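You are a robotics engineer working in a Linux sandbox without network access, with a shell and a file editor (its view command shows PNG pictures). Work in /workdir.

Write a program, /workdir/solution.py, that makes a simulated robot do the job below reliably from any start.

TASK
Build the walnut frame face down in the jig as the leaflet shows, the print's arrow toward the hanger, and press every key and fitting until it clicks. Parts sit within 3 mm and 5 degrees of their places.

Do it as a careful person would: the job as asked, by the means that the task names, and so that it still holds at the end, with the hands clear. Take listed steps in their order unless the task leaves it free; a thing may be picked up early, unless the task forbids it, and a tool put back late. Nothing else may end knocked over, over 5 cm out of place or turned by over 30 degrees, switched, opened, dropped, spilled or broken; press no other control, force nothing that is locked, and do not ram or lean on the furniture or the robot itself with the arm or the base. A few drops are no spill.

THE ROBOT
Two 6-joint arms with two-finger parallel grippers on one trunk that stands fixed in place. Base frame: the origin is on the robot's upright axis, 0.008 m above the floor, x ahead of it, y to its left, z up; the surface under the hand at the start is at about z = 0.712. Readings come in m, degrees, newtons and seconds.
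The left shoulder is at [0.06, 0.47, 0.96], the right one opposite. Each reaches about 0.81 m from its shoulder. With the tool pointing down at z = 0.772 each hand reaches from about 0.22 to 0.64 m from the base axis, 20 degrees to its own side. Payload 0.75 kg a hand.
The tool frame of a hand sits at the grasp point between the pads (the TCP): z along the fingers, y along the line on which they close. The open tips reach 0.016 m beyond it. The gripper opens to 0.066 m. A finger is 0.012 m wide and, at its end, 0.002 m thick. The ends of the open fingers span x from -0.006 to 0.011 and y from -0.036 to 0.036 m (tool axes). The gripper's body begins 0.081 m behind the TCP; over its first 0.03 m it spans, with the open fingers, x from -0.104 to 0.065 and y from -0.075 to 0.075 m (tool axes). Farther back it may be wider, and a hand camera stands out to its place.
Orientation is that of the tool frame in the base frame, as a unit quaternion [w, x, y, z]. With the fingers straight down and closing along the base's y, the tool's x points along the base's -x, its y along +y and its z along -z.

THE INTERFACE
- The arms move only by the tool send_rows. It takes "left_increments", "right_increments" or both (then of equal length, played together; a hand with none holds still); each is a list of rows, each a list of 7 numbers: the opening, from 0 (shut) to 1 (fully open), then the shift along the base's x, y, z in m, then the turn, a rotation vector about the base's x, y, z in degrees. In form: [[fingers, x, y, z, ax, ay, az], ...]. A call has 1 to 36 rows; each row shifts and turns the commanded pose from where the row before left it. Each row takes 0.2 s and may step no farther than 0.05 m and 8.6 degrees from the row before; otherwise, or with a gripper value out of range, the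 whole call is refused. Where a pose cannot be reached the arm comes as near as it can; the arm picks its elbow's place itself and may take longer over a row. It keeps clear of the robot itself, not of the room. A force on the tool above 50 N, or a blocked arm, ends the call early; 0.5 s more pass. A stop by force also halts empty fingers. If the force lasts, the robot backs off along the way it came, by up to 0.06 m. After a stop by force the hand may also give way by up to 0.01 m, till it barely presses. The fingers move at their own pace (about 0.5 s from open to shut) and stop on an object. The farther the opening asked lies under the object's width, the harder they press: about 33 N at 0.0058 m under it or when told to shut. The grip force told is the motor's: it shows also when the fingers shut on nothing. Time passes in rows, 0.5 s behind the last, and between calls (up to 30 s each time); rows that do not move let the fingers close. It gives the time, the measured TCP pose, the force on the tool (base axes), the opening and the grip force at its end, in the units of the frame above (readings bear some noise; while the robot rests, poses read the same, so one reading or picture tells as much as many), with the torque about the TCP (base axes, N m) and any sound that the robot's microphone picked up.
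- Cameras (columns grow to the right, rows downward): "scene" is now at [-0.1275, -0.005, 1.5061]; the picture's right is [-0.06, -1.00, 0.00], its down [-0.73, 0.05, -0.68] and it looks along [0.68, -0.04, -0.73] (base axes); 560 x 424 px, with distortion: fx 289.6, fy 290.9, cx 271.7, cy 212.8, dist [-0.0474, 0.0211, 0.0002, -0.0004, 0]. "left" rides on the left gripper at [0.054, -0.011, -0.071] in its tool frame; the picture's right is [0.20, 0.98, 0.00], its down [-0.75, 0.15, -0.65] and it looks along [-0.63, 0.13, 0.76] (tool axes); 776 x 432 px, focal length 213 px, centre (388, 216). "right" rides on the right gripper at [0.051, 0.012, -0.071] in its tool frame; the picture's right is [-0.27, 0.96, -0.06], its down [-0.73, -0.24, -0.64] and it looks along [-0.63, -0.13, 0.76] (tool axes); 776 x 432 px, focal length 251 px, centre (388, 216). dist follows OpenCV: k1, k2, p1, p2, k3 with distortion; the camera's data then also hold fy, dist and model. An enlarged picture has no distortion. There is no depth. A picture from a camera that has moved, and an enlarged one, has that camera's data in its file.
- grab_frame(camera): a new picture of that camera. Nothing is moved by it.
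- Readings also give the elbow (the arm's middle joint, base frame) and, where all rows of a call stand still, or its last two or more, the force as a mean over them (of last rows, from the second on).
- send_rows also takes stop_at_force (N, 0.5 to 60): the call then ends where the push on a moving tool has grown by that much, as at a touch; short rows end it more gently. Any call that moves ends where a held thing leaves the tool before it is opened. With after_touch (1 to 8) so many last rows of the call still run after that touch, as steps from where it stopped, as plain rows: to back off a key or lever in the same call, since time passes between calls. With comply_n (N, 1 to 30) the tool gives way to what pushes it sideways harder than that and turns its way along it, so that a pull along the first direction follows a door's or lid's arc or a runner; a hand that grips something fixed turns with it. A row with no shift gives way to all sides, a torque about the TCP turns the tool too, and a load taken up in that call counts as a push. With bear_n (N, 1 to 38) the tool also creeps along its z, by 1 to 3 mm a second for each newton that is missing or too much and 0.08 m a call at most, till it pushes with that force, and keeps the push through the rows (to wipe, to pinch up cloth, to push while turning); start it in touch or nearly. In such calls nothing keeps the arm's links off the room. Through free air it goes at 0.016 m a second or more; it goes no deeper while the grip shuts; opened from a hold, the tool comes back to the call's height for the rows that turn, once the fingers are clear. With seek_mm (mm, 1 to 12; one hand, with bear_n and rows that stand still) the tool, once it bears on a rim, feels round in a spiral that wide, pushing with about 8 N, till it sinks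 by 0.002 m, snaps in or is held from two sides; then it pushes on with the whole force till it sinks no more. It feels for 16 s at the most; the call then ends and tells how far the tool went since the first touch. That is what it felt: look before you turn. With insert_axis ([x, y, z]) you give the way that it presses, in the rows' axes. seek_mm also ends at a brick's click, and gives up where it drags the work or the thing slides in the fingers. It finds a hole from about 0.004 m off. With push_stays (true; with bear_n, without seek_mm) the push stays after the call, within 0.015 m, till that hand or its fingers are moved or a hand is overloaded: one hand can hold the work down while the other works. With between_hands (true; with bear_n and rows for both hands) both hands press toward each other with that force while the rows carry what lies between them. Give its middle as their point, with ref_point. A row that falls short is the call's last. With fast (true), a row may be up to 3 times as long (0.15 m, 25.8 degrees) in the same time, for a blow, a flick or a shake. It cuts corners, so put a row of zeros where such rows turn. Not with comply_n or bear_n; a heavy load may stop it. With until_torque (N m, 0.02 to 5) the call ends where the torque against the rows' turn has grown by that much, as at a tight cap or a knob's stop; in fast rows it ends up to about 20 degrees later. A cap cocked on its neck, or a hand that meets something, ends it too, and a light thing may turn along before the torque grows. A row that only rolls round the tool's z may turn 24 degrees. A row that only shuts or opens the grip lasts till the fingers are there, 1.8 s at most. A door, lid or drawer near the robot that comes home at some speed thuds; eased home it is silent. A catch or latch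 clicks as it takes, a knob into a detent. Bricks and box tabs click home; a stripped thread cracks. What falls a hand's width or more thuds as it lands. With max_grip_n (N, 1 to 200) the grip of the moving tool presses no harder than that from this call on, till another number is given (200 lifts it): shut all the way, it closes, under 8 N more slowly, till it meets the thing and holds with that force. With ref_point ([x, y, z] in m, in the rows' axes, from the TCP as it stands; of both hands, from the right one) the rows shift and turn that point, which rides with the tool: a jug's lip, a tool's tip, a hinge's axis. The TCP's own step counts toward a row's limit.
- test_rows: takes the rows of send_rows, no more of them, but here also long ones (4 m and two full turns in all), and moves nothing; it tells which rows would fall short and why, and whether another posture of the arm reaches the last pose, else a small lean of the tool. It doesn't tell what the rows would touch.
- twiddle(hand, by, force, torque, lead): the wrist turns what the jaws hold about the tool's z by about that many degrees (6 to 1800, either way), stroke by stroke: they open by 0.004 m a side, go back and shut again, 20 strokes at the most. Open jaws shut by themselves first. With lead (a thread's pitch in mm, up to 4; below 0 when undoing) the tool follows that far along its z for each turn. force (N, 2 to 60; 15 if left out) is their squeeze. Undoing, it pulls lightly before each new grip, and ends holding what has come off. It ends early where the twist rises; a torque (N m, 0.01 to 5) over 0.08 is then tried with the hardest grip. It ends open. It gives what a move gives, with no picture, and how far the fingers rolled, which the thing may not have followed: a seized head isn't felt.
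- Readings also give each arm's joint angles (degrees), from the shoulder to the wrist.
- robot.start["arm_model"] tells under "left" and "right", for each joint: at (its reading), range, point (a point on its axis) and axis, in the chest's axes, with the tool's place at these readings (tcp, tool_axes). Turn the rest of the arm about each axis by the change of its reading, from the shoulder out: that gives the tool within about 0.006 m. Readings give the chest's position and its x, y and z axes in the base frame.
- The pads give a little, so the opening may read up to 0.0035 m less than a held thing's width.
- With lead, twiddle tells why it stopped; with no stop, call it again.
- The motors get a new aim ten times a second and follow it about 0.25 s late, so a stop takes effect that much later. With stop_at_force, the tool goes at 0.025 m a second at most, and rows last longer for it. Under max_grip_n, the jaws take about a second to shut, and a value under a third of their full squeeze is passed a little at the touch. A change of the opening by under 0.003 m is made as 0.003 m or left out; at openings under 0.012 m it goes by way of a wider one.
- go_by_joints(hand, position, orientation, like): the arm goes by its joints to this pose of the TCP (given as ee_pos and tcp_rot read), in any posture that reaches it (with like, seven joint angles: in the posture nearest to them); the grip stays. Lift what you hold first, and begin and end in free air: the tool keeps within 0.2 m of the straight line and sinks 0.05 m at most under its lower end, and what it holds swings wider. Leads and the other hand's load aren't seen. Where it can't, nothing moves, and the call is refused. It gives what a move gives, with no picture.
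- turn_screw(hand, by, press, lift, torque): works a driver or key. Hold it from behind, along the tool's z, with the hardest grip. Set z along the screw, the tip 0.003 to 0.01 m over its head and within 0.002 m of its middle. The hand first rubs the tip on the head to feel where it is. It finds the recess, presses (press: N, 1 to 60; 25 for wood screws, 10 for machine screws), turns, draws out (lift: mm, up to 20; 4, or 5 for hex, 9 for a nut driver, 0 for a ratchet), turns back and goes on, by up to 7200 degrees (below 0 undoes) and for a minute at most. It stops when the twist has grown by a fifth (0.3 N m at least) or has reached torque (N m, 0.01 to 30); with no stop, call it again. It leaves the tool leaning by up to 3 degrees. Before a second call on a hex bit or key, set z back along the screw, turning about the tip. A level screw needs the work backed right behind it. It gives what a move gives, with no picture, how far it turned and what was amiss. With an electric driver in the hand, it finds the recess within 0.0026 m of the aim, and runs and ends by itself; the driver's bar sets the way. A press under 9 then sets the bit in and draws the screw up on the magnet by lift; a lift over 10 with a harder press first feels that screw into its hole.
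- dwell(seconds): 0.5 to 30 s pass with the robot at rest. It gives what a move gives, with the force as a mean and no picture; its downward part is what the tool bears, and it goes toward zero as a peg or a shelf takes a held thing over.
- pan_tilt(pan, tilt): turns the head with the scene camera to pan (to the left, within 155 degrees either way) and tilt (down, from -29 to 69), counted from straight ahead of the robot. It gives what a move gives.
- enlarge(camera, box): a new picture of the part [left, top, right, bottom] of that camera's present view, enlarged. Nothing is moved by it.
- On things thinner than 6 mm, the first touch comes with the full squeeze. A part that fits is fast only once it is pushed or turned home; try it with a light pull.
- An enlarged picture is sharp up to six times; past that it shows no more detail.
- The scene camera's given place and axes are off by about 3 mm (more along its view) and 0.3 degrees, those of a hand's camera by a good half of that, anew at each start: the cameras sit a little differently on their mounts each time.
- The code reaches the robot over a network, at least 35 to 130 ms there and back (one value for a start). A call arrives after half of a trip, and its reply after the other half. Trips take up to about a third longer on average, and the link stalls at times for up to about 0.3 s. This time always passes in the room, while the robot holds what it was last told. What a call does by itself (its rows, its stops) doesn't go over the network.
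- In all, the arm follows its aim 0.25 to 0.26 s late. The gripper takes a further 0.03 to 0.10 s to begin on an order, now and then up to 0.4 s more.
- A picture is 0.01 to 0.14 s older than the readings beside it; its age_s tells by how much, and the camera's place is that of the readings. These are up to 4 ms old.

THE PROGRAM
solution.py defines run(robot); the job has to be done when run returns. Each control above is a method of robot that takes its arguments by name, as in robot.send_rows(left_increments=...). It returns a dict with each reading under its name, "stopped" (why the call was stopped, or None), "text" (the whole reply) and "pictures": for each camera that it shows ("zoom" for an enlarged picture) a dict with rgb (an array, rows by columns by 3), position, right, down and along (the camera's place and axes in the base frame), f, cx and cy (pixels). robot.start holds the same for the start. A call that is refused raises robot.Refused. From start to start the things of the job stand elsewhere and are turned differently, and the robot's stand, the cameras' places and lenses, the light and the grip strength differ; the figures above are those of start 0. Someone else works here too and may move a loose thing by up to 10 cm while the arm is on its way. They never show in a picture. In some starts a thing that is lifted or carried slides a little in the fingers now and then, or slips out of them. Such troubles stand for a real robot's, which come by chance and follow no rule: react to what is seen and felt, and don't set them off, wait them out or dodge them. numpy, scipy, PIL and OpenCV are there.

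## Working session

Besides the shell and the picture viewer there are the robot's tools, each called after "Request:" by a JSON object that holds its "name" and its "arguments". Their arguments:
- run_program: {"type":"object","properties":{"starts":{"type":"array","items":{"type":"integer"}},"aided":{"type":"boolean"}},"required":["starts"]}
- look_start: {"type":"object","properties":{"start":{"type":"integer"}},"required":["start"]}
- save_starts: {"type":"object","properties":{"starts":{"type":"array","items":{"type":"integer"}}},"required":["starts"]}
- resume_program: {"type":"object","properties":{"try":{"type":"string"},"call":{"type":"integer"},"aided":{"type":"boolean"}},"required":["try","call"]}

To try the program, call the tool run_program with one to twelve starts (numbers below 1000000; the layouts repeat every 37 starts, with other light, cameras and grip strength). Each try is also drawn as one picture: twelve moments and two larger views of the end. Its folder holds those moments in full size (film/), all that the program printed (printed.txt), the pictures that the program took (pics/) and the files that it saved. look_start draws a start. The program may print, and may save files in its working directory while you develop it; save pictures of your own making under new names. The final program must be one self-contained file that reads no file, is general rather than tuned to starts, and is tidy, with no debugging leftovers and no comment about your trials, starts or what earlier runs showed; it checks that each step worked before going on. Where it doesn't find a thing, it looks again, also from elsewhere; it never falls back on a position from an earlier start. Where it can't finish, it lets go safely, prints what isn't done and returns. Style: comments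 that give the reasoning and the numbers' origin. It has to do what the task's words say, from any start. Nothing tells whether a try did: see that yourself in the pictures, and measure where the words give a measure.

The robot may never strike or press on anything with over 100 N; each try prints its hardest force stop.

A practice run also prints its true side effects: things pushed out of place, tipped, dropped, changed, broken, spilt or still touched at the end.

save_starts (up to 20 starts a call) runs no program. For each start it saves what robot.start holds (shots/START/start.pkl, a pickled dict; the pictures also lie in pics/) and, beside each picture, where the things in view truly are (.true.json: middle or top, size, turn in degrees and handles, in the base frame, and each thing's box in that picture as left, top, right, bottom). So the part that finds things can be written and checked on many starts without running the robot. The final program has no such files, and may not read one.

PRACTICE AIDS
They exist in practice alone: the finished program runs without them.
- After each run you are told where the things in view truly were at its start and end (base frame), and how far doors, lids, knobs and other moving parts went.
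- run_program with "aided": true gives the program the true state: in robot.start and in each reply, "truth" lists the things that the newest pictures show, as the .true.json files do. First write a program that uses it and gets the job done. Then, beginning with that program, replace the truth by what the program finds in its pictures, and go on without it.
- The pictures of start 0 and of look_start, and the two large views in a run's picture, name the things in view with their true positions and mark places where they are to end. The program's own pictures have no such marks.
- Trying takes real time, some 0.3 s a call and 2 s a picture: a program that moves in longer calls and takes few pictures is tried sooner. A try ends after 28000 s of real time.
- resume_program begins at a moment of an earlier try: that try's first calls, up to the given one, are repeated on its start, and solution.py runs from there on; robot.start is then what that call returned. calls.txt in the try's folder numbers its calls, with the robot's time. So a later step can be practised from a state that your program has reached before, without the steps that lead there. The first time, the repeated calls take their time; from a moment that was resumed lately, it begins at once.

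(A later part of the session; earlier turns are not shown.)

```bash
cd /workdir && cat strip.py && python3 strip.py && wc -l solution.py && sed -n 1,420p solution.py
```

```text
"""Build the final solution.py from src/, without the development calls."""
import ast,glob,re,sys
text=''.join(open(f).read() for f in sorted(glob.glob('/workdir/src/*.py')))
DEV={'note','snap','truth'}
def dev(node): return any(isinstance(n,ast.Call) and isinstance(n.func,ast.Name) and n.func.id in DEV for n in ast.walk(node))
lines=text.split('\n'); drop=set(); keep=set()
for n in ast.walk(ast.parse(text)):
    if isinstance(n,ast.stmt):
        (drop if isinstance(n,ast.Expr) and dev(n) else keep).add(n.lineno)
assert not drop&keep,drop&keep
text='\n'.join(l for i,l in enumerate(lines,1) if i not in drop)
for a,b in [('width, cost, label=""):','width, cost):'),('self.cost, self.label = pose(R, tip - R @ TIP), width, cost, label','self.cost = pose(R, tip - R @ TIP), width, cost'),
            (', (heading, lean, along, z))',')'),(', (heading, lean, depth))',')'),(', (flip, slant, along)))','))')]:
    assert text.count(a)==1,a; text=text.replace(a,b)
assert not dev(ast.parse(text))
open(sys.argv[1] if sys.argv[1:] else '/workdir/solution.py','w').write(text)
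print(len(text.split('\n')),'lines; longest',max(map(len,text.split('\n'))))
2399 lines; longest 147
2398 solution.py
import contextlib
import copy
import functools
import itertools
import math
import re

import cv2
import numpy as np
from scipy.optimize import least_squares
from scipy.spatial import ConvexHull

MM = 0.001
DEG = math.pi / 180
EX, EY, EZ = np.eye(3)


# ---------------------------------------------------------------------------------------------
# Geometry. A pose is a 4 x 4 matrix; lengths are in metres and angles in radians.
# ---------------------------------------------------------------------------------------------

def norm(v):
    return np.linalg.norm(v, axis=-1)


def unit(v):
    v = np.asarray(v, float)
    return v / np.maximum(norm(v), 1e-12)[..., None]


def wrap(angle, period=2 * math.pi):
    return (angle + period / 2) % period - period / 2


def rot(vector):
    return cv2.Rodrigues(np.array(vector, float))[0]


def rotvec(R):
    sine = np.array([R[2, 1] - R[1, 2], R[0, 2] - R[2, 0], R[1, 0] - R[0, 1]]) / 2
    if np.trace(R[:3, :3]) > 2.9999:        # OpenCV rounds such small turns down to none
        return sine
    return cv2.Rodrigues(np.array(R[:3, :3], float))[0].ravel()


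def pose(R=np.eye(3), p=(0, 0, 0)):
    T = np.eye(4)
    T[:3, :3], T[:3, 3] = R, p
    return T


def shift(p):
    return pose(p=p)


def turn(vector):
    return pose(rot(vector))


def inv(T):
    return np.linalg.inv(T)


def apply(T, points):
    return np.asarray(points, float) @ T[:3, :3].T + T[:3, 3]


def nudged(T, twist):
    """T shifted by twist[:3] and turned about its own origin by twist[3:], in the outer axes."""
    return pose(rot(twist[3:]) @ T[:3, :3], T[:3, 3] + twist[:3])


def difference(A, B):
    """The twist that takes pose B to pose A."""
    return np.r_[A[:3, 3] - B[:3, 3], rotvec(A[:3, :3] @ B[:3, :3].T)]


def flat(x, y, z, yaw):
    return pose(rot(EZ * yaw), (x, y, z))


def yaw_of(T):
    return math.atan2(T[1, 0] - T[0, 1], T[0, 0] + T[1, 1])


def tilt_of(T):
    return math.acos(np.clip(T[2, 2], -1, 1))


def orthonormal(R):
    U, _, V = np.linalg.svd(R)
    return U @ V


class Solid:
    """A convex piece of one material: the hull of some points."""

    def __init__(self, points, material):
        self.points = points = np.asarray(points, float)
        self.material = MATERIALS.index(material)
        hull = ConvexHull(points)
        normals = hull.equations[:, :3]
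        face = np.argmax(normals @ normals.T > 0.99999, axis=1)
        planes = hull.equations[np.unique(face)]
        self.normals, self.offsets = planes[:, :3], planes[:, 3]
        edges = {tuple(sorted(np.delete(hull.simplices[i], k)))
                 for i in range(len(face)) for k, j in enumerate(hull.neighbors[i])
                 if face[i] != face[j]}
        self.edges = points[np.array(sorted(edges))]
        self.low, self.high = points.min(0), points.max(0)
        self.centre = (self.low + self.high) / 2
        self.radius = norm(points - self.centre).max()

    def distance(self, points):
        """Signed distance to the nearest face plane: a lower bound that is negative inside."""
        return (points @ self.normals.T + self.offsets).max(-1)


class Shape:
    """Convex pieces, with points (and directions) sampled along their edges."""

    def __init__(self, solids, spacing, grain=4 * MM):
        self.solids = solids
        points, directions = [], []
        for a, b in np.concatenate([s.edges for s in solids]):
            n = max(1, int(norm(b - a) / spacing + 0.37))
            points.append(a + np.outer((np.arange(n) + 0.5) / n, b - a))
            directions.append(np.tile(unit(b - a), (n, 1)))
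        self.points, self.directions = np.concatenate(points), np.concatenate(directions)
        self.corners = np.concatenate([s.points for s in solids])
        self.low, self.high = self.corners.min(0), self.corners.max(0)
        self.centre = (self.low + self.high) / 2
        self.radius = norm(self.corners - self.centre).max()
        both = np.r_[self.corners, self.points]
        self.probes = both[np.unique(np.round(both / grain), axis=0, return_index=True)[1]]


class Body:
    """A shape at a pose: in the base frame, or in the tool frame of the hand that has it."""

    def __init__(self, kind, shape, T, hand=None):
        self.kind, self.shape, self.T, self.hand = kind, shape, T, hand

    @property
    def middle(self):
        return apply(self.T, self.shape.centre)

    def distance(self, points, limit=0.03):
        local = apply(inv(self.T), points)
        out = np.full(len(local), limit)
        near = np.flatnonzero(((local > self.shape.low - limit) & (local < self.shape.high + limit)).all(1))
        if len(near):
            out[near] = np.minimum(limit, np.min([s.distance(local[near]) for s in self.shape.solids], 0))
        return out

    def gap(self, other, limit=0.03):
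        """The room between two bodies, up to limit."""
        if norm(self.middle - other.middle) > self.shape.radius + other.shape.radius + limit:
            return limit
        return min(a.distance(apply(b.T, b.shape.probes), limit).min() for a, b in ((self, other), (other, self)))

    def at(self, T):
        return Body(self.kind, self.shape, T)

# ---------------------------------------------------------------------------------------------
# The kit. Sizes are in mm for a 228 x 178 mm frame, taken from enlarged pictures of the parts.
# The whole kit is larger or smaller by one common scale, which is measured at run time.
# ---------------------------------------------------------------------------------------------

# Typical colours. Only the direction of the colour step across an edge is relied on.
COLOURS = {"table": (88, 116, 105), "ply": (185, 155, 110), "steel": (175, 170, 165),
           "walnut": (160, 118, 108), "brass": (170, 138, 35), "black": (36, 36, 38),
           "white": (205, 205, 200), "card": (200, 195, 175), "board": (170, 148, 108),
           "glass": (120, 150, 140), "finger": (22, 22, 22), "unknown": (100, 100, 100)}
MATERIALS = list(COLOURS)

DIM = dict(plate_x=120, plate_y=145, plate_z=17.6, stop_x=90.2, stop_y=115.2, stop_w=12.7, stop_l=40, stop_z=12,
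           long=228, short=178, width=30, top=24, ledge=11.8, height=24, notch_at=16.8, notch_a=2.9, notch_b=5.1,
           notch_d=7.9, stud_at=17, stud_r=2.2, stud_z=8, key_l=6.8, key_a=2.5, key_b=4.4, key_z=14,
           button_r=12, button_z=12, button_c=1.5, buffer_r=7.5, buffer_t=5, buffer_m=11, buffer_z=13.5,
           boss_at=16, boss_r=6, boss_z=11, bar_lo=9, bar_hi=10.8, bar_w=5.9, tooth=2.5,
           sheet_x=64, sheet_y=89, sheet_z=3, pane_z=2.5, window_x=43, window_y=68, hanger_x=30, buffer_x=-34, buffer_y=59,
           rack_x=78, rack_y=75, rack_z=8, rail_in=2, rail_out=10, rail_z=26, slot=40,
           tip_a=-1.1, tip_b=8.8, tip_z=16, tip_t=1.7, root_a=-24.6, root_b=21.7, root_t=31.6, root_in=6.4, tip_in=0)


def box(x, y, z):
    return np.array(list(itertools.product(x, y, z)), float)


def prism(outline, z0, z1):
    return np.array([(x, y, z) for z in (z0, z1) for x, y in outline], float)


def lathe(profile, x=0.0, y=0.0, sides=28):
    a = np.arange(sides) * 2 * math.pi / sides
    return np.array([(x + r * c, y + r * s, z) for r, z in profile for c, s in zip(np.cos(a), np.sin(a))])


def stud(x, y, z, height):
    D = DIM
    return lathe([(D["stud_r"], z), (D["stud_r"], z + height - 2.5), (1.2, z + height)], x, y, 16), "steel"


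def jig_pieces():
    """Origin in the middle of the plate's top; the long sides run along y."""
    D = DIM
    pieces = [(box((-D["plate_x"], D["plate_x"]), (-D["plate_y"], D["plate_y"]), (-D["plate_z"], 0)), "ply")]
    x, y, w, l, z = D["stop_x"], D["stop_y"], D["stop_w"], D["stop_l"], D["stop_z"]
    for sign in itertools.product((1, -1), (1, -1), (1,)):
        for heights, material in (((0, z - 0.1), "ply"), ((z - 0.1, z), "steel")):    # their sides mirror the plate
            pieces.append((box((x - l, x + w), (y, y + w), heights) * sign, material))
            pieces.append((box((x, x + w), (y - l, y), heights) * sign, material))
    return pieces


def moulding_pieces(length):
    """Origin in the middle of the outer bottom edge; x along it, y toward the frame's middle."""
    D = DIM
    h, w, t = length / 2, D["width"], D["top"]
    pieces = [(prism([(-h, 0), (h, 0), (h - w, w), (w - h, w)], 0, D["ledge"]), "walnut")]

    def mitre(along, deep):
        return h - (along + deep) / 2 ** 0.5, (along - deep) / 2 ** 0.5

    c, a, b, d = D["notch_at"], D["notch_a"], D["notch_b"], D["notch_d"]
    p, q = mitre(c - b, d), mitre(c + b, d)
    outlines = [[(h, 0), mitre(c - a, 0), p, (p[0], 0)], [mitre(c + a, 0), (h - t, t), (q[0] - 6, t), q]]
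    outlines += [[(-x, y) for x, y in o] for o in outlines]
    half = [(p[0], 0), p, q, (q[0] - 6, t)]
    outlines.append(half + [(-x, y) for x, y in half])
    pieces += [(prism(o, D["ledge"], D["height"]), "walnut") for o in outlines]
    return pieces + [stud(0, D["stud_at"], D["height"], D["stud_z"])]


def key_pieces():
    D = DIM
    l, a, b = D["key_l"], D["key_a"], D["key_b"]
    return [(prism([(0, -a), (s * l, -b), (s * l, b), (0, a)], 0, D["key_z"]), "brass") for s in (1, -1)]


def button_pieces():
    """A disc with a rounded top edge."""
    r, z, c = DIM["button_r"], DIM["button_z"], DIM["button_c"]
    return [(lathe([(r, 0)] + [(r - c + c * math.cos(a), z - c + c * math.sin(a)) for a in np.radians([0, 45, 90])]), "black")]


def hanger_pieces():
    """Two bosses on the x axis and a bar between them, with its teeth toward -y."""
    D = DIM
    w = D["bar_w"]
    pieces = [(lathe([(D["boss_r"], 0), (D["boss_r"], D["boss_z"])], s * D["boss_at"]), "brass") for s in (1, -1)]
    pieces.append((box((-D["boss_at"], D["boss_at"]), (D["tooth"] - w, w), (D["bar_lo"], D["bar_hi"])), "brass"))
    pieces.append((box((-D["boss_at"], D["boss_at"]), (-w, D["tooth"] - w), (D["bar_lo"], D["bar_hi"])), "unknown"))
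    return pieces


def sheet_pieces(kind):
    """Origin in the middle of the face that will lie down; x toward the edge that will be the top."""
    D = DIM
    x, y, z = D["sheet_x"], D["sheet_y"], (0, D["pane_z" if kind == "pane" else "sheet_z"])
    if kind == "mount":
        a, b = D["window_x"], D["window_y"]
        return [(box(xs, ys, z) * (s, s, 1), "card") for xs, ys in (((a, x), (-y, y)), ((-a, a), (b, y))) for s in (1, -1)]
    pieces = [(box((-x, x), (-y, y), z), {"pane": "glass", "print": "white", "backing": "board"}[kind])]
    if kind == "backing":
        spots = (D["hanger_x"], D["boss_at"]), (D["buffer_x"], D["buffer_y"])
        pieces += [stud(a, s * b, z[1], 6) for a, b in spots for s in (1, -1)]
    return pieces


def rack_pieces():
    """A base with a pair of rails for each of four slots. Origin in the middle of its bottom."""
    D = DIM
    y = (-D["rack_y"], D["rack_y"])
    rails = [box(k * D["slot"] + s * np.array([D["rail_in"], D["rail_out"]]), y, (D["rack_z"], D["rail_z"]))
             for k in (-1.5, -0.5, 0.5, 1.5) for s in (1, -1)]
    return [(p, "ply") for p in [box((-D["rack_x"], D["rack_x"]), y, (0, D["rack_z"]))] + rails]


@functools.lru_cache(maxsize=None)
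def make_shape(kind, scale):
    D = DIM
    pieces, spacing = {
        "jig": lambda: (jig_pieces(), 4),
        "long": lambda: (moulding_pieces(D["long"]), 2.5),
        "short": lambda: (moulding_pieces(D["short"]), 2.5),
        "key": lambda: (key_pieces(), 1),
        "button": lambda: (button_pieces(), 2),
        "buffer": lambda: ([(lathe([(D["buffer_r"], 0), (D["buffer_r"], D["buffer_m"]), (D["buffer_t"], D["buffer_z"])]), "white")], 1.5),
        "hanger": lambda: (hanger_pieces(), 1.5),
        "rack": lambda: (rack_pieces(), 5),
    }.get(kind, lambda: (sheet_pieces(kind), 3))()
    return Shape([Solid(p * scale * MM, m) for p, m in pieces], spacing * scale * MM)


@functools.lru_cache(maxsize=None)
def finger_shape(opening):
    """Both fingers in the tool frame: an exact tip, and a generous hull that only hides things."""
    D = DIM
    solids = []
    for side in (1, -1):
        def section(z, grow=0.0):
            k = (D["tip_z"] - z) / 66
            return box((D["tip_a"] + k * (D["root_a"] - D["tip_a"]) - grow, D["tip_b"] + k * (D["root_b"] - D["tip_b"]) + grow),
                       (D["tip_in"] + k * D["root_in"], D["tip_t"] + k * (D["root_t"] - D["tip_t"]) + grow), (z,))
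        for points, material in ((np.r_[section(D["tip_z"]), section(-15)], "finger"),
                                 (np.r_[section(-15), section(-48, 4), section(-80, -4)], "unknown")):
            solids.append(Solid((points * MM + EY * opening / 2) * (1, side, 1), material))
    return Shape(solids, 1.2 * MM)



@functools.lru_cache(maxsize=None)
def hand_shape(opening, oversize):
    """The whole hand in the tool frame: the fingers; and rail, camera, bracket and wrist, so many mm oversize."""
    blocks = [np.r_[box((-21, 21), (-35, 35), (-111, -81)), box((-14, 14), (-75, 75), (-105, -81))],
              np.r_[box((47, 65), (-21, 21), (-87, -66)), box((20,), (-15, 15), (-107, -85))],
              np.r_[box((-104,), (-22, 22), (-120, -92)), box((-25,), (-22, 22), (-145, -109))],
              box((-26, 26), (-31, 31), (-210, -115))]
    blocks = [(b[:, None] + box(*[(-oversize, oversize)] * 3)).reshape(-1, 3) for b in blocks]
    return Shape(finger_shape(opening).solids + [Solid(b * MM, "unknown") for b in blocks], 5 * MM, 2 * MM)

# ---------------------------------------------------------------------------------------------
# Vision. The models' visible edges are drawn into a picture, and poses are moved until these
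# edges lie on the picture's own.
# ---------------------------------------------------------------------------------------------

TABLE, FINGER, UNKNOWN, GLASS = (MATERIALS.index(m) for m in ("table", "finger", "unknown", "glass"))
# Log brightness (played down, since shadows change it), red - green and yellow - blue.
OPPONENT = np.array([[0.12, 0.12, 0.12], [1, -1, 0], [0.5, 0.5, -1]], np.float32)


def opponent(rgb):
    return np.log(np.asarray(rgb, np.float32) + 10) @ OPPONENT.T


LOOKS = opponent([COLOURS[m] for m in MATERIALS])


class View:
    """A picture without distortion. T is the pose of what carries the camera, mount its pose on that."""

    def __init__(self, picture, T=None, mount=np.eye(4), hand=None):
        self.rgb = picture["rgb"].astype(np.float32)
        self.size = np.array(self.rgb.shape[1::-1])
        self.f, self.centre = picture["f"], np.array([picture["cx"], picture["cy"]]) - 0.5
        self.T = camera_pose(picture) if T is None else T
        self.mount, self.hand = mount, hand

    @property
    def camera(self):
        return self.T @ self.mount

    def outer(self, body):
        """Camera from the frame in which the body's pose is given."""
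        return inv(self.mount if body.hand is not None and body.hand == self.hand else self.camera)

    def pixels(self, X):
        return self.centre + self.f * X[..., :2] / np.maximum(X[..., 2:], 1e-4)

    def project(self, points):
        return self.pixels(apply(inv(self.camera), points))

    def rays(self, uv):
        xy = (np.asarray(uv, float) - self.centre) / self.f
        return np.concatenate([xy, np.ones_like(xy[..., :1])], -1)

    def on_plane(self, uv, z):
        C = self.camera
        d = self.rays(uv) @ C[:3, :3].T
        return C[:3, 3] + d * (z - C[2, 3]) / np.minimum(d[..., 2:], -1e-3)

    def inside(self, uv, margin=0):
        return ((uv >= margin) & (uv <= self.size - 1 - margin)).all(-1)

    def sample(self, uv):
        return cv2.remap(self.rgb, uv.astype(np.float32), None, cv2.INTER_LINEAR, borderMode=cv2.BORDER_REPLICATE)

    def cast(self, bodies, uv):
        """Depth, material and normal of what each pixel would show; the table where nothing is hit."""
        rays = self.rays(uv)
        n = len(rays)
        depth, material, normal = np.full(n, 9.0), np.full(n, TABLE), np.zeros((n, 3))
        length2 = (rays ** 2).sum(1)
        for body in bodies:
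            T = self.outer(body) @ body.T
            c = apply(T, body.shape.centre)
            near = np.flatnonzero(c @ c - (rays @ c) ** 2 / length2 < body.shape.radius ** 2)
            if not len(near):
                continue
            eye, local = inv(T)[:3, 3], rays[near] @ T[:3, :3]
            for solid in body.shape.solids:
                c = solid.centre - eye
                some = np.flatnonzero(c @ c - (local @ c) ** 2 / length2[near] < solid.radius ** 2)
                if not len(some):
                    continue
                slope = local[some] @ solid.normals.T + 1e-15
                t = -(solid.normals @ eye + solid.offsets) / slope
                entries = np.where(slope < 0, t, -9)
                face, entry = entries.argmax(1), entries.max(1)
                index = near[some]
                hit = (entry <= np.where(slope > 0, t, 9).min(1)) & (entry > 0) & (entry < depth[index])
                index = index[hit]
                depth[index], material[index] = entry[hit], solid.material
                normal[index] = solid.normals[face[hit]] @ T[:3, :3].T
        return depth, material, normal


class Edges:
    """The edge points of one body that should show in a view, among the other bodies."""

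    def __init__(self, view, body, bodies, spacing=3.0):
        self.view, self.body = view, body
        T = view.outer(body) @ body.T
        X = apply(T, body.shape.points)
        uv = view.pixels(X)
        index = np.flatnonzero((X[:, 2] > 0.02) & view.inside(uv, 4))
        X, uv = X[index], uv[index]
        step = view.pixels(X + 1e-4 * body.shape.directions[index] @ T[:3, :3].T) - uv
```

```bash
cd /workdir; sed -n 420,800p solution.py
```

```text
        step = view.pixels(X + 1e-4 * body.shape.directions[index] @ T[:3, :3].T) - uv
        normal = unit(step)[:, ::-1] * (1, -1)
        solid = [b for b in bodies if b is body or b.kind != "pane"]      # the pane hides nothing
        keep = np.flatnonzero(view.cast(solid, uv)[0] > X[:, 2] - 0.4 * MM)
        index, X, uv, normal = index[keep], X[keep], uv[keep], normal[keep]
        # What lies just beside each point, and a little farther out, tells what kind of edge it is.
        beside = uv + np.array([-3, -0.2, 0.2, 3])[:, None, None] * normal
        depth, material, facing = view.cast(solid, beside.reshape(-1, 2))
        depth, material, facing = depth.reshape(4, -1), material.reshape(4, -1), facing.reshape(4, -1, 3)
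        alike = (facing[:-1] * facing[1:]).sum(-1)
        border = material[1] != material[2]
        crease = (alike[1] < 0.85) & (alike[0] > 0.9) & (alike[2] > 0.9)
        blind = (material == UNKNOWN) | ((material == FINGER) & (body.kind != "fingers"))
        keep = np.flatnonzero((border | (crease & (body.kind not in ("fingers", "pane")))) & ~blind.any(0))
        cell = np.floor(uv[keep] / spacing) @ (1, 4096)
        keep = keep[np.unique(cell, return_index=True)[1]]
        self.index, self.X, self.uv, self.normal = index[keep], X[keep], uv[keep], normal[keep]
        self.border = border[keep]
        self.step = LOOKS[material[2, keep]] - LOOKS[material[1, keep]]
        self.step[(material[1:3, keep] == GLASS).any(0)] *= 0.55     # it only tints what lies behind it

    def __len__(self):
        return len(self.index)

    def measure(self, reach, count=4):
        """Along each normal, find the likeliest few edges: their offsets (pixels) and merits (0 to 1)."""
        r = int(reach) + 4
        along = self.normal[:, ::-1] * (1, -1)
        grid = self.uv[:, None] + np.arange(-r, r + 1)[:, None] * self.normal[:, None]
        profile = np.mean([self.view.sample(grid + k * along[:, None]) for k in (-2, -1, 0, 1, 2)], 0)
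        change = profile[:, 2:] - profile[:, :-2]
        grey = change.mean(-1, keepdims=True)
        slope = np.sqrt(grey[..., 0] ** 2 + 2 * ((change - grey) ** 2).sum(-1))
        before, peak, after = slope[:, 1:-3], slope[:, 2:-2], slope[:, 3:-1]
        # A contrast of a fifth counts as half a sure edge; grain gives about a twentieth.
        contrast = peak / (profile[:, 3:-3].mean(-1) + 25)
        merit = contrast ** 2 / (contrast ** 2 + 0.12 ** 2) * ((peak >= before) & (peak > after))
        looks = opponent(profile)
        seen = (looks[:, 6:] + looks[:, 5:-1] - looks[:, 1:-5] - looks[:, :-6]) / 2
        size = (self.step ** 2).sum(1)[:, None]
        agrees = (seen * self.step[:, None]).sum(-1) / np.maximum(size, 1e-6)
        merit *= np.where(size > 0.02, np.clip(0.15 + agrees / 0.45, 0.03, 1), 0.7)
        best = np.argsort(-merit, 1)[:, :count]
        before, peak, after, self.merit = (np.take_along_axis(a, best, 1) for a in (before, peak, after, merit))
        self.offset = best - (r - 3) + np.clip((after - before) / np.maximum(4 * peak - 2 * before - 2 * after, 1e-6), -.5, .5)

    def support(self, within=1.2):
        """For each point, how surely the picture has an edge there."""
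        return (self.merit * (np.abs(self.offset) < within + 0.25 * MM * self.view.f / self.X[:, 2:])).max(1)

    def gradient(self):
        """Pixels along the normal for each metre that a point moves, in camera axes."""
        X, n = self.X, self.normal
        return self.view.f / X[:, 2:] * np.c_[n, -(n * X[:, :2]).sum(1) / X[:, 2]]

    def jacobian(self, outer, T):
        """Pixels along the normal for a twist of pose T, which is given in the frame `outer`."""
        g = self.gradient() @ outer[:3, :3]
        return np.c_[g, np.cross(apply(inv(outer), self.X) - T[:3, 3], g)]


def spread(xy=0.0, z=0.0, tilt=0.0, yaw=0.0):
    """Standard deviations of a pose, given in mm and degrees, as columns of twists."""
    return np.diag([xy * MM, xy * MM, z * MM, tilt * DEG, tilt * DEG, yaw * DEG])


def fit(views, bodies, used, free, reaches=(12, 4)):
    """Move the free things until the used bodies' edges match the views.

    free lists (things, spread): bodies or views that move together, and how far they may be off.
    Returns, for each used body, the share of its edge points found in the pictures and their number.
    fit.information then tells how well the poses are known, in units of their spreads.
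    """
    start = [[thing.T.copy() for thing in things] for things, _ in free]
    cuts = np.cumsum([0] + [s.shape[1] for _, s in free])
    z = np.zeros(cuts[-1])
    found = {body: [np.zeros(0)] for body in used}
    for reach in reaches:
        sets = [e for e in (Edges(v, b, bodies) for v in views for b in used) if len(e)]
        if not sets:
            break
        blocks = []
        for e in sets:
            e.measure(reach)
            J = np.zeros((len(e), len(z)))
            for k, (things, basis) in enumerate(free):
                rides = e.body.hand is not None and e.body.hand == e.view.hand
                sign = (e.body in things) - (e.view in things and not rides)
                if sign:
                    J[:, cuts[k]:cuts[k + 1]] = sign * e.jacobian(e.view.outer(e.body), things[0].T) @ basis
            blocks.append(J)
        J = np.concatenate(blocks)
        offset, merit = np.concatenate([e.offset for e in sets]), np.concatenate([e.merit for e in sets])
        # An edge is good to a third of a pixel and the model to 0.15 mm. Neighbouring points share
        # these errors, so that a body counts for about 25 independent points at most.
        noise = np.concatenate([np.hypot(0.35, 0.15 * MM * e.view.f / e.X[:, 2]) for e in sets])
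        share = np.concatenate([np.full(len(e), 1 / (3 + len(e) / 25)) for e in sets])
        z0 = z.copy()
        for width in np.geomspace(reach * 0.7, 0.7, 14):
            sigma = np.hypot(width, noise)[:, None]
            w = merit * np.exp(-0.5 * ((offset - (J @ (z - z0))[:, None]) / sigma) ** 2)
            total = w.sum(1)
            aim = (w * offset).sum(1) / (total + 1e-12) + J @ z0
            w = total / (total + 0.25) * share / (noise ** 2 + (0.2 * width) ** 2)
            z = np.linalg.solve((J.T * w) @ J + np.eye(len(z)), (J.T * w) @ aim)
        fit.information = (J.T * w) @ J + np.eye(len(z))
        for k, (things, basis) in enumerate(free):
            move = nudged(start[k][0], basis @ z[cuts[k]:cuts[k + 1]]) @ inv(start[k][0])
            for thing, T in zip(things, start[k]):
                thing.T = move @ T
        found = {body: [np.zeros(0)] for body in used}
        for e, block in zip(sets, blocks):
            e.offset = e.offset - (block @ (z - z0))[:, None]
            found[e.body].append(e.support() > 0.3)
    found = {body: np.concatenate(f) for body, f in found.items()}
    return {body: (f.sum() / max(len(f), 1), len(f)) for body, f in found.items()}


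def slide(view, sets, reach, coarse=2):
    """The pixel shift, up to reach, at which these edge points match best, and that match (0 to 1)."""
    if getattr(view, "coarse", None) != coarse:
        small = cv2.resize(view.rgb, None, fx=1 / coarse, fy=1 / coarse, interpolation=cv2.INTER_AREA)
        looks = cv2.GaussianBlur(opponent(small), (0, 0), 1.0)
        view.coarse = coarse
        view.slopes = np.dstack([cv2.Sobel(looks, -1, 1, 0), cv2.Sobel(looks, -1, 0, 1)]) * (3.2 / 8)
    uv, normal, step = (np.concatenate([getattr(e, a) for e in sets]) for a in ("uv", "normal", "step"))
    size = (step ** 2).sum(1)
    some = np.flatnonzero(size > 0.02)
    if len(some) < 8:
        return np.zeros(2), 0.0
    some = some[::len(some) // 120 + 1]
    r = int(reach / coarse) + 1
    padded = np.pad(view.slopes, ((r, r + 1), (r, r + 1), (0, 0)))
    score = np.zeros((2 * r + 1, 2 * r + 1), np.float32)
    for i in some:
        u, v = np.round((uv[i] + 0.5) / coarse - 0.5).astype(int)
        weights = (np.outer(normal[i], step[i]).ravel() / size[i]).astype(np.float32)
        score += np.clip(padded[v:v + 2 * r + 1, u:u + 2 * r + 1] @ weights, -0.2, 0.5)
    v, u = np.unravel_index(score.argmax(), score.shape)
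    return (np.array([u, v]) - r) * float(coarse), float(score.max()) / len(some) / 0.5


def standout(view, body, bodies, reach=0.0):
    """How well the colours part a body's outline from a band of 1 to 4 mm around it (0 to 1), at the best pixel shift
    up to reach (m). Returns that shift and the score."""
    X = apply(view.outer(body) @ body.T, body.shape.centre)
    cell, half = body.shape.radius / 18, body.shape.radius + 5 * MM + reach
    steps = np.arange(-half, half, cell) * view.f / X[2]
    uv = view.pixels(X) + np.dstack(np.meshgrid(steps, steps))
    own = view.cast([body], uv.reshape(-1, 2))[0].reshape(uv.shape[:2])
    rest = view.cast([b for b in bodies if b is not body and b.kind != "pane"], uv.reshape(-1, 2))
    depth, material = rest[0].reshape(own.shape), rest[1].reshape(own.shape)
    away = cv2.distanceTransform((own == 9).astype(np.uint8), cv2.DIST_L2, 3) * cell
    # Where something known has the same colour, the picture says nothing about this body.
    telling = view.inside(uv) & (material != body.shape.solids[0].material)
    inside = telling & (own < depth)
    band = telling & (away > MM) & (away < 4 * MM + cell) & ~np.isin(material, (FINGER, UNKNOWN))
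    if min(inside.sum(), 2 * band.sum()) < 0.3 * (own < 9).sum():
        return np.zeros(2), 0.0
    # Fisher's direction, so that shading and shadows, which vary within each side, count for little.
    looks = cv2.blur(opponent(view.sample(uv)), (3, 3))
    scatter = np.cov(looks[inside].T) + np.cov(looks[band].T) + 0.015 ** 2 * np.eye(3)
    value = looks @ np.linalg.solve(scatter, looks[inside].mean(0) - looks[band].mean(0))
    template, r = np.float32(inside / inside.sum() - band / band.sum()), int(reach / cell)
    cuts = np.linspace(np.median(value[band]), np.quantile(value[inside], 0.7), 14)
    scores = np.max([cv2.matchTemplate(np.pad(np.float32(value > cut), r), template, cv2.TM_CCORR) for cut in cuts], 0)
    return (np.unravel_index(scores.argmax(), scores.shape)[::-1] - np.array(r)) * cell * view.f / X[2], float(scores.max())


def aim_camera(view, bodies, used, reach, rolls=(0,), scales=(1,)):
    """A coarse search for the camera's own error: all shifts, at some rolls and distances."""
    T0, best = view.T, (-1, view.T)
    eye, focus = view.camera[:3, 3], np.mean([b.middle for b in used], 0)
    for roll, scale in itertools.product(rolls, scales):
        view.T = shift(focus + (eye - focus) * scale) @ turn(unit(focus - eye) * roll * DEG) @ shift(-eye) @ T0
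        sets = [Edges(view, b, bodies, 6) for b in used]
        move, score = slide(view, sets, reach)
        if score > best[0] and sum(map(len, sets)):
            mean = np.concatenate([e.uv for e in sets]).mean(0)
            a, b = unit(view.rays([mean + move, mean]))
            best = score, view.camera @ turn(np.cross(a, b)) @ inv(view.mount)
    view.T = best[1]
    return best[0]


def camera_pose(picture):
    return pose(orthonormal(np.c_[picture["right"], picture["down"], picture["along"]]), picture["position"])


def read_pose(reply, side):
    w, *v = reply[side + "_tcp_rot"]
    return pose(rot(2 * math.atan2(norm(v), w) * unit(v)), reply[side + "_ee_pos"])



def stitched(pictures):
    """One view from enlarged tiles that were taken from one place."""
    f = pictures[0]["f"]
    corners = np.array([(np.array(c) - (p["cx"], p["cy"])) * f / p["f"]
                        for p in pictures for c in ((0, 0), p["rgb"].shape[1::-1])])
    origin, size = corners.min(0), tuple(np.ptp(corners, axis=0).astype(int).tolist())
    rgb = np.zeros((size[1], size[0], 3), np.uint8)
    for p in pictures:
        k = f / p["f"]
        M = np.c_[k * np.eye(2), k * (0.5 - np.array([p["cx"], p["cy"]])) - origin - 0.5]
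        covered = cv2.warpAffine(np.ones(p["rgb"].shape[:2], np.uint8), M, size, flags=cv2.INTER_NEAREST) > 0
        rgb[covered] = cv2.warpAffine(p["rgb"], M, size, flags=cv2.INTER_CUBIC, borderMode=cv2.BORDER_REPLICATE)[covered]
    return View(dict(pictures[0], rgb=rgb, cx=-origin[0], cy=-origin[1]))


# ---------------------------------------------------------------------------------------------
# Kinematics of one arm, from robot.start["arm_model"].
# ---------------------------------------------------------------------------------------------

JOINTS = [0, 1, 3, 4, 5, 6]     # the third of the seven joints that are listed never moves


def cross(a, b):
    return a[..., [1, 2, 0]] * b[..., [2, 0, 1]] - a[..., [2, 0, 1]] * b[..., [1, 2, 0]]


class Chain:
    def __init__(self, start, side):
        model = start["arm_model"][side]
        chest = pose(np.array(start["chest axes"]).T, start["chest position"])
        self.at = np.radians(model["at"])[JOINTS]
        self.low, self.high = np.radians(model["range"])[JOINTS].T
        self.points = apply(chest, np.array(model["point"])[JOINTS])
        self.axes = unit(np.array(model["axis"])[JOINTS] @ chest[:3, :3].T)
        self.home = chest @ pose(orthonormal(np.array(model["tool_axes"]).T), model["tcp"])

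    def bent(self, errors):
        """The chain with its joints' zeros, its foot, its two long links and its tool a little off."""
        other = copy.copy(self)
        stretch = np.zeros((6, 3))
        stretch[2:] += errors[12] * unit(self.points[2] - self.points[1])
        stretch[3:] += errors[13] * unit(self.points[4] - self.points[2])
        foot = nudged(shift(self.points[1]), errors[6:12]) @ shift(-self.points[1])
        other.at = self.at - errors[:6]
        other.points, other.axes = apply(foot, self.points + stretch), self.axes @ foot[:3, :3].T
        other.home = foot @ shift(stretch[5]) @ self.home @ nudged(np.eye(4), errors[14:20])
        return other

    def links(self, q):
        """The tool's pose, a point on each joint's axis, and these axes."""
        R, t = np.eye(3), np.zeros(3)
        points, axes = np.empty((6, 3)), np.empty((6, 3))
        for i, (point, axis) in enumerate(zip(self.points, self.axes)):
            points[i], axes[i] = R @ point + t, R @ axis
            R = R @ cv2.Rodrigues(axis * (q[i] - self.at[i]))[0]
            t = points[i] - R @ point
        return pose(R, t) @ self.home, points, axes

    def tool(self, q):
        return self.links(q)[0]

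    def jacobian(self, q):
        T, points, axes = self.links(q)
        return T, np.r_[cross(axes, T[:3, 3] - points).T, axes.T]

    def solve(self, T, q):
        """The joint angles near q that give the pose T, or None."""
        for _ in range(30):
            now, J = self.jacobian(q)
            error = difference(T, now)
            if np.abs(error).max() < 2e-6:
                return q
            step = np.linalg.solve(J.T @ J + 1e-6 * np.eye(6), J.T @ error)
            q = q + step * min(1, 0.5 / np.abs(step).max())
        return None


# ---------------------------------------------------------------------------------------------
# One arm. Paths are planned by the joints and sent as rows of the commanded pose.
# ---------------------------------------------------------------------------------------------

WIDEST = 0.066
DOWN = np.diag([-1.0, 1, -1])
TIP = np.array([3.85, 0, 16]) * MM      # the middle of the fingertips' edges, in the tool frame
CORNER = np.array([8.3, 0, 16]) * MM    # the end of these edges that is lower when the tool leans forward


class Trouble(Exception):
    """A step did not work; the message says what was seen or felt."""


# A picture that shows next to nothing leaves a fit with empty or singular arrays.
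MISHAPS = (Trouble, ValueError, IndexError, ZeroDivisionError, cv2.error)


class Link:
    """Passes calls to the robot; keeps the newest readings, and the seats that were in work when a click was heard."""

    def __init__(self, robot):
        self.robot, self.readings, self.seat, self.clicked = robot, robot.start, None, []

    def call(self, name, **arguments):
        try:
            reply = getattr(self.robot, name)(**arguments)
        except self.robot.Refused as refusal:
            raise Trouble(f"{name} was refused: {refusal}") from refusal
        if "left_ee_pos" in reply:
            self.readings = reply
        if any(word in str(reply.get("heard")) for word in ("snap", "click")):
            self.clicked.append(self.seat)
        return reply

    def picture(self, camera, box=None):
        if box is None:
            return self.call("grab_frame", camera=camera)["pictures"][camera]
        return self.call("enlarge", camera=camera, box=[int(round(b)) for b in box])["pictures"]["zoom"]


class Arm:
    # Friction stops each joint short of its command by this much, whichever way it turns, and
    # its load holds it off by the sag. Both were read from the joints in slow moves.
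    PLAY = np.radians([0.13, 1.1, 0.32, 0.25, 0.25, 0.25])
    SAG = np.radians([0, 1.5, 0.37, 0, 0, 0])
    STIFFNESS = np.array([4.3, 4.3, 4.3, 2.5, 2.5, 2.5]) / DEG      # N m for each radian held off the command

    def __init__(self, link, bench, side):
        start = link.robot.start
        self.link, self.bench, self.side, self.sign = link, bench, side, 1 if side == "left" else -1
        self.nominal = self.chain = Chain(start, side)      # as the motors tell it, and as it truly is
        self.trim = np.eye(4)                               # what a look has added at this posture
        self.shoulder = self.nominal.points[1]
        self.lens = start["pictures"][side]
        self.mount = inv(read_pose(start, side)) @ camera_pose(self.lens)
        self.command, self.samples = self.joints - self.SAG, 0
        self.opening = WIDEST
        self.held, self.aim = None, np.eye(4)

    def reading(self, name):
        return np.array(self.link.readings[f"{self.side}_{name}"])

    @property
    def width(self):
        return float(self.reading("grip_width"))

    @property
    def joints(self):
        """The joint readings, refined to agree with the tool's pose, which is told more finely."""
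        rough = np.radians(self.reading("joint angles"))[JOINTS]
        fine = self.nominal.solve(read_pose(self.link.readings, self.side), rough)
        return rough if fine is None or np.abs(fine - rough).max() > 1.5 * DEG else fine

    @property
    def pose(self):
        return self.trim @ self.chain.tool(self.joints)

    # ----- planning

    def allowed(self, q):
        """Within the joints' ranges, with elbow and wrist bent enough for rows to steer them."""
        margin = np.radians([5, 2, 21, 8, 8, 4])
        return q is not None and (q > self.chain.low + margin).all() and (q < self.chain.high - margin).all() and q[4] > 12 * DEG

    def reach(self, T):
        """The joint angles, elbow up and wrist bent downward, that put the tool at T, or None."""
        out = apply(T, -0.2 * EZ) - self.chain.points[1]        # the wrist lies 0.2 m behind the TCP
        if not 0.15 < norm(out[:2]) < norm(out) + 1e-9 < 0.606:
            return None
        azimuth, fold = math.atan2(out[1], out[0]), math.acos(norm(out) / 0.606)
        rise = math.asin(out[2] / norm(out))
        # Upper arm and forearm are equally long; the upper arm rises at 78.8 degrees at reading 0.
        q = np.array([-self.sign * azimuth, 78.8 * DEG - rise - fold, 11.2 * DEG + 2 * fold, 0, 0, 0])
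        _, _, axes = self.chain.links(q)
        ahead = -self.sign * axes[3]
        q[4] = math.acos(np.clip(ahead @ T[:3, 2], -1, 1))
        q[3] = math.atan2(cross(axes[4], cross(ahead, T[:3, 2])) @ axes[3], axes[4] @ cross(ahead, T[:3, 2]))
        q[5] = -self.sign * yaw_of(inv(self.chain.tool(q)) @ T)
        q = self.chain.solve(T, q)
        if q is not None:
            q[5] = wrap(q[5])
        return q if self.allowed(q) else None

    def within_reach(self, T):
        """T, drawn in toward the shoulder, or put out from it and from the deck, as far as needed."""
        out = (T[:3, 3] - self.shoulder) * (1, 1, 0)
        way = -unit(out) * (norm(out) > 0.45) + EX * (T[0, 3] < 0.35 or norm(out) <= 0.45)
        for pull in np.arange(0, 0.3, 0.01):
```

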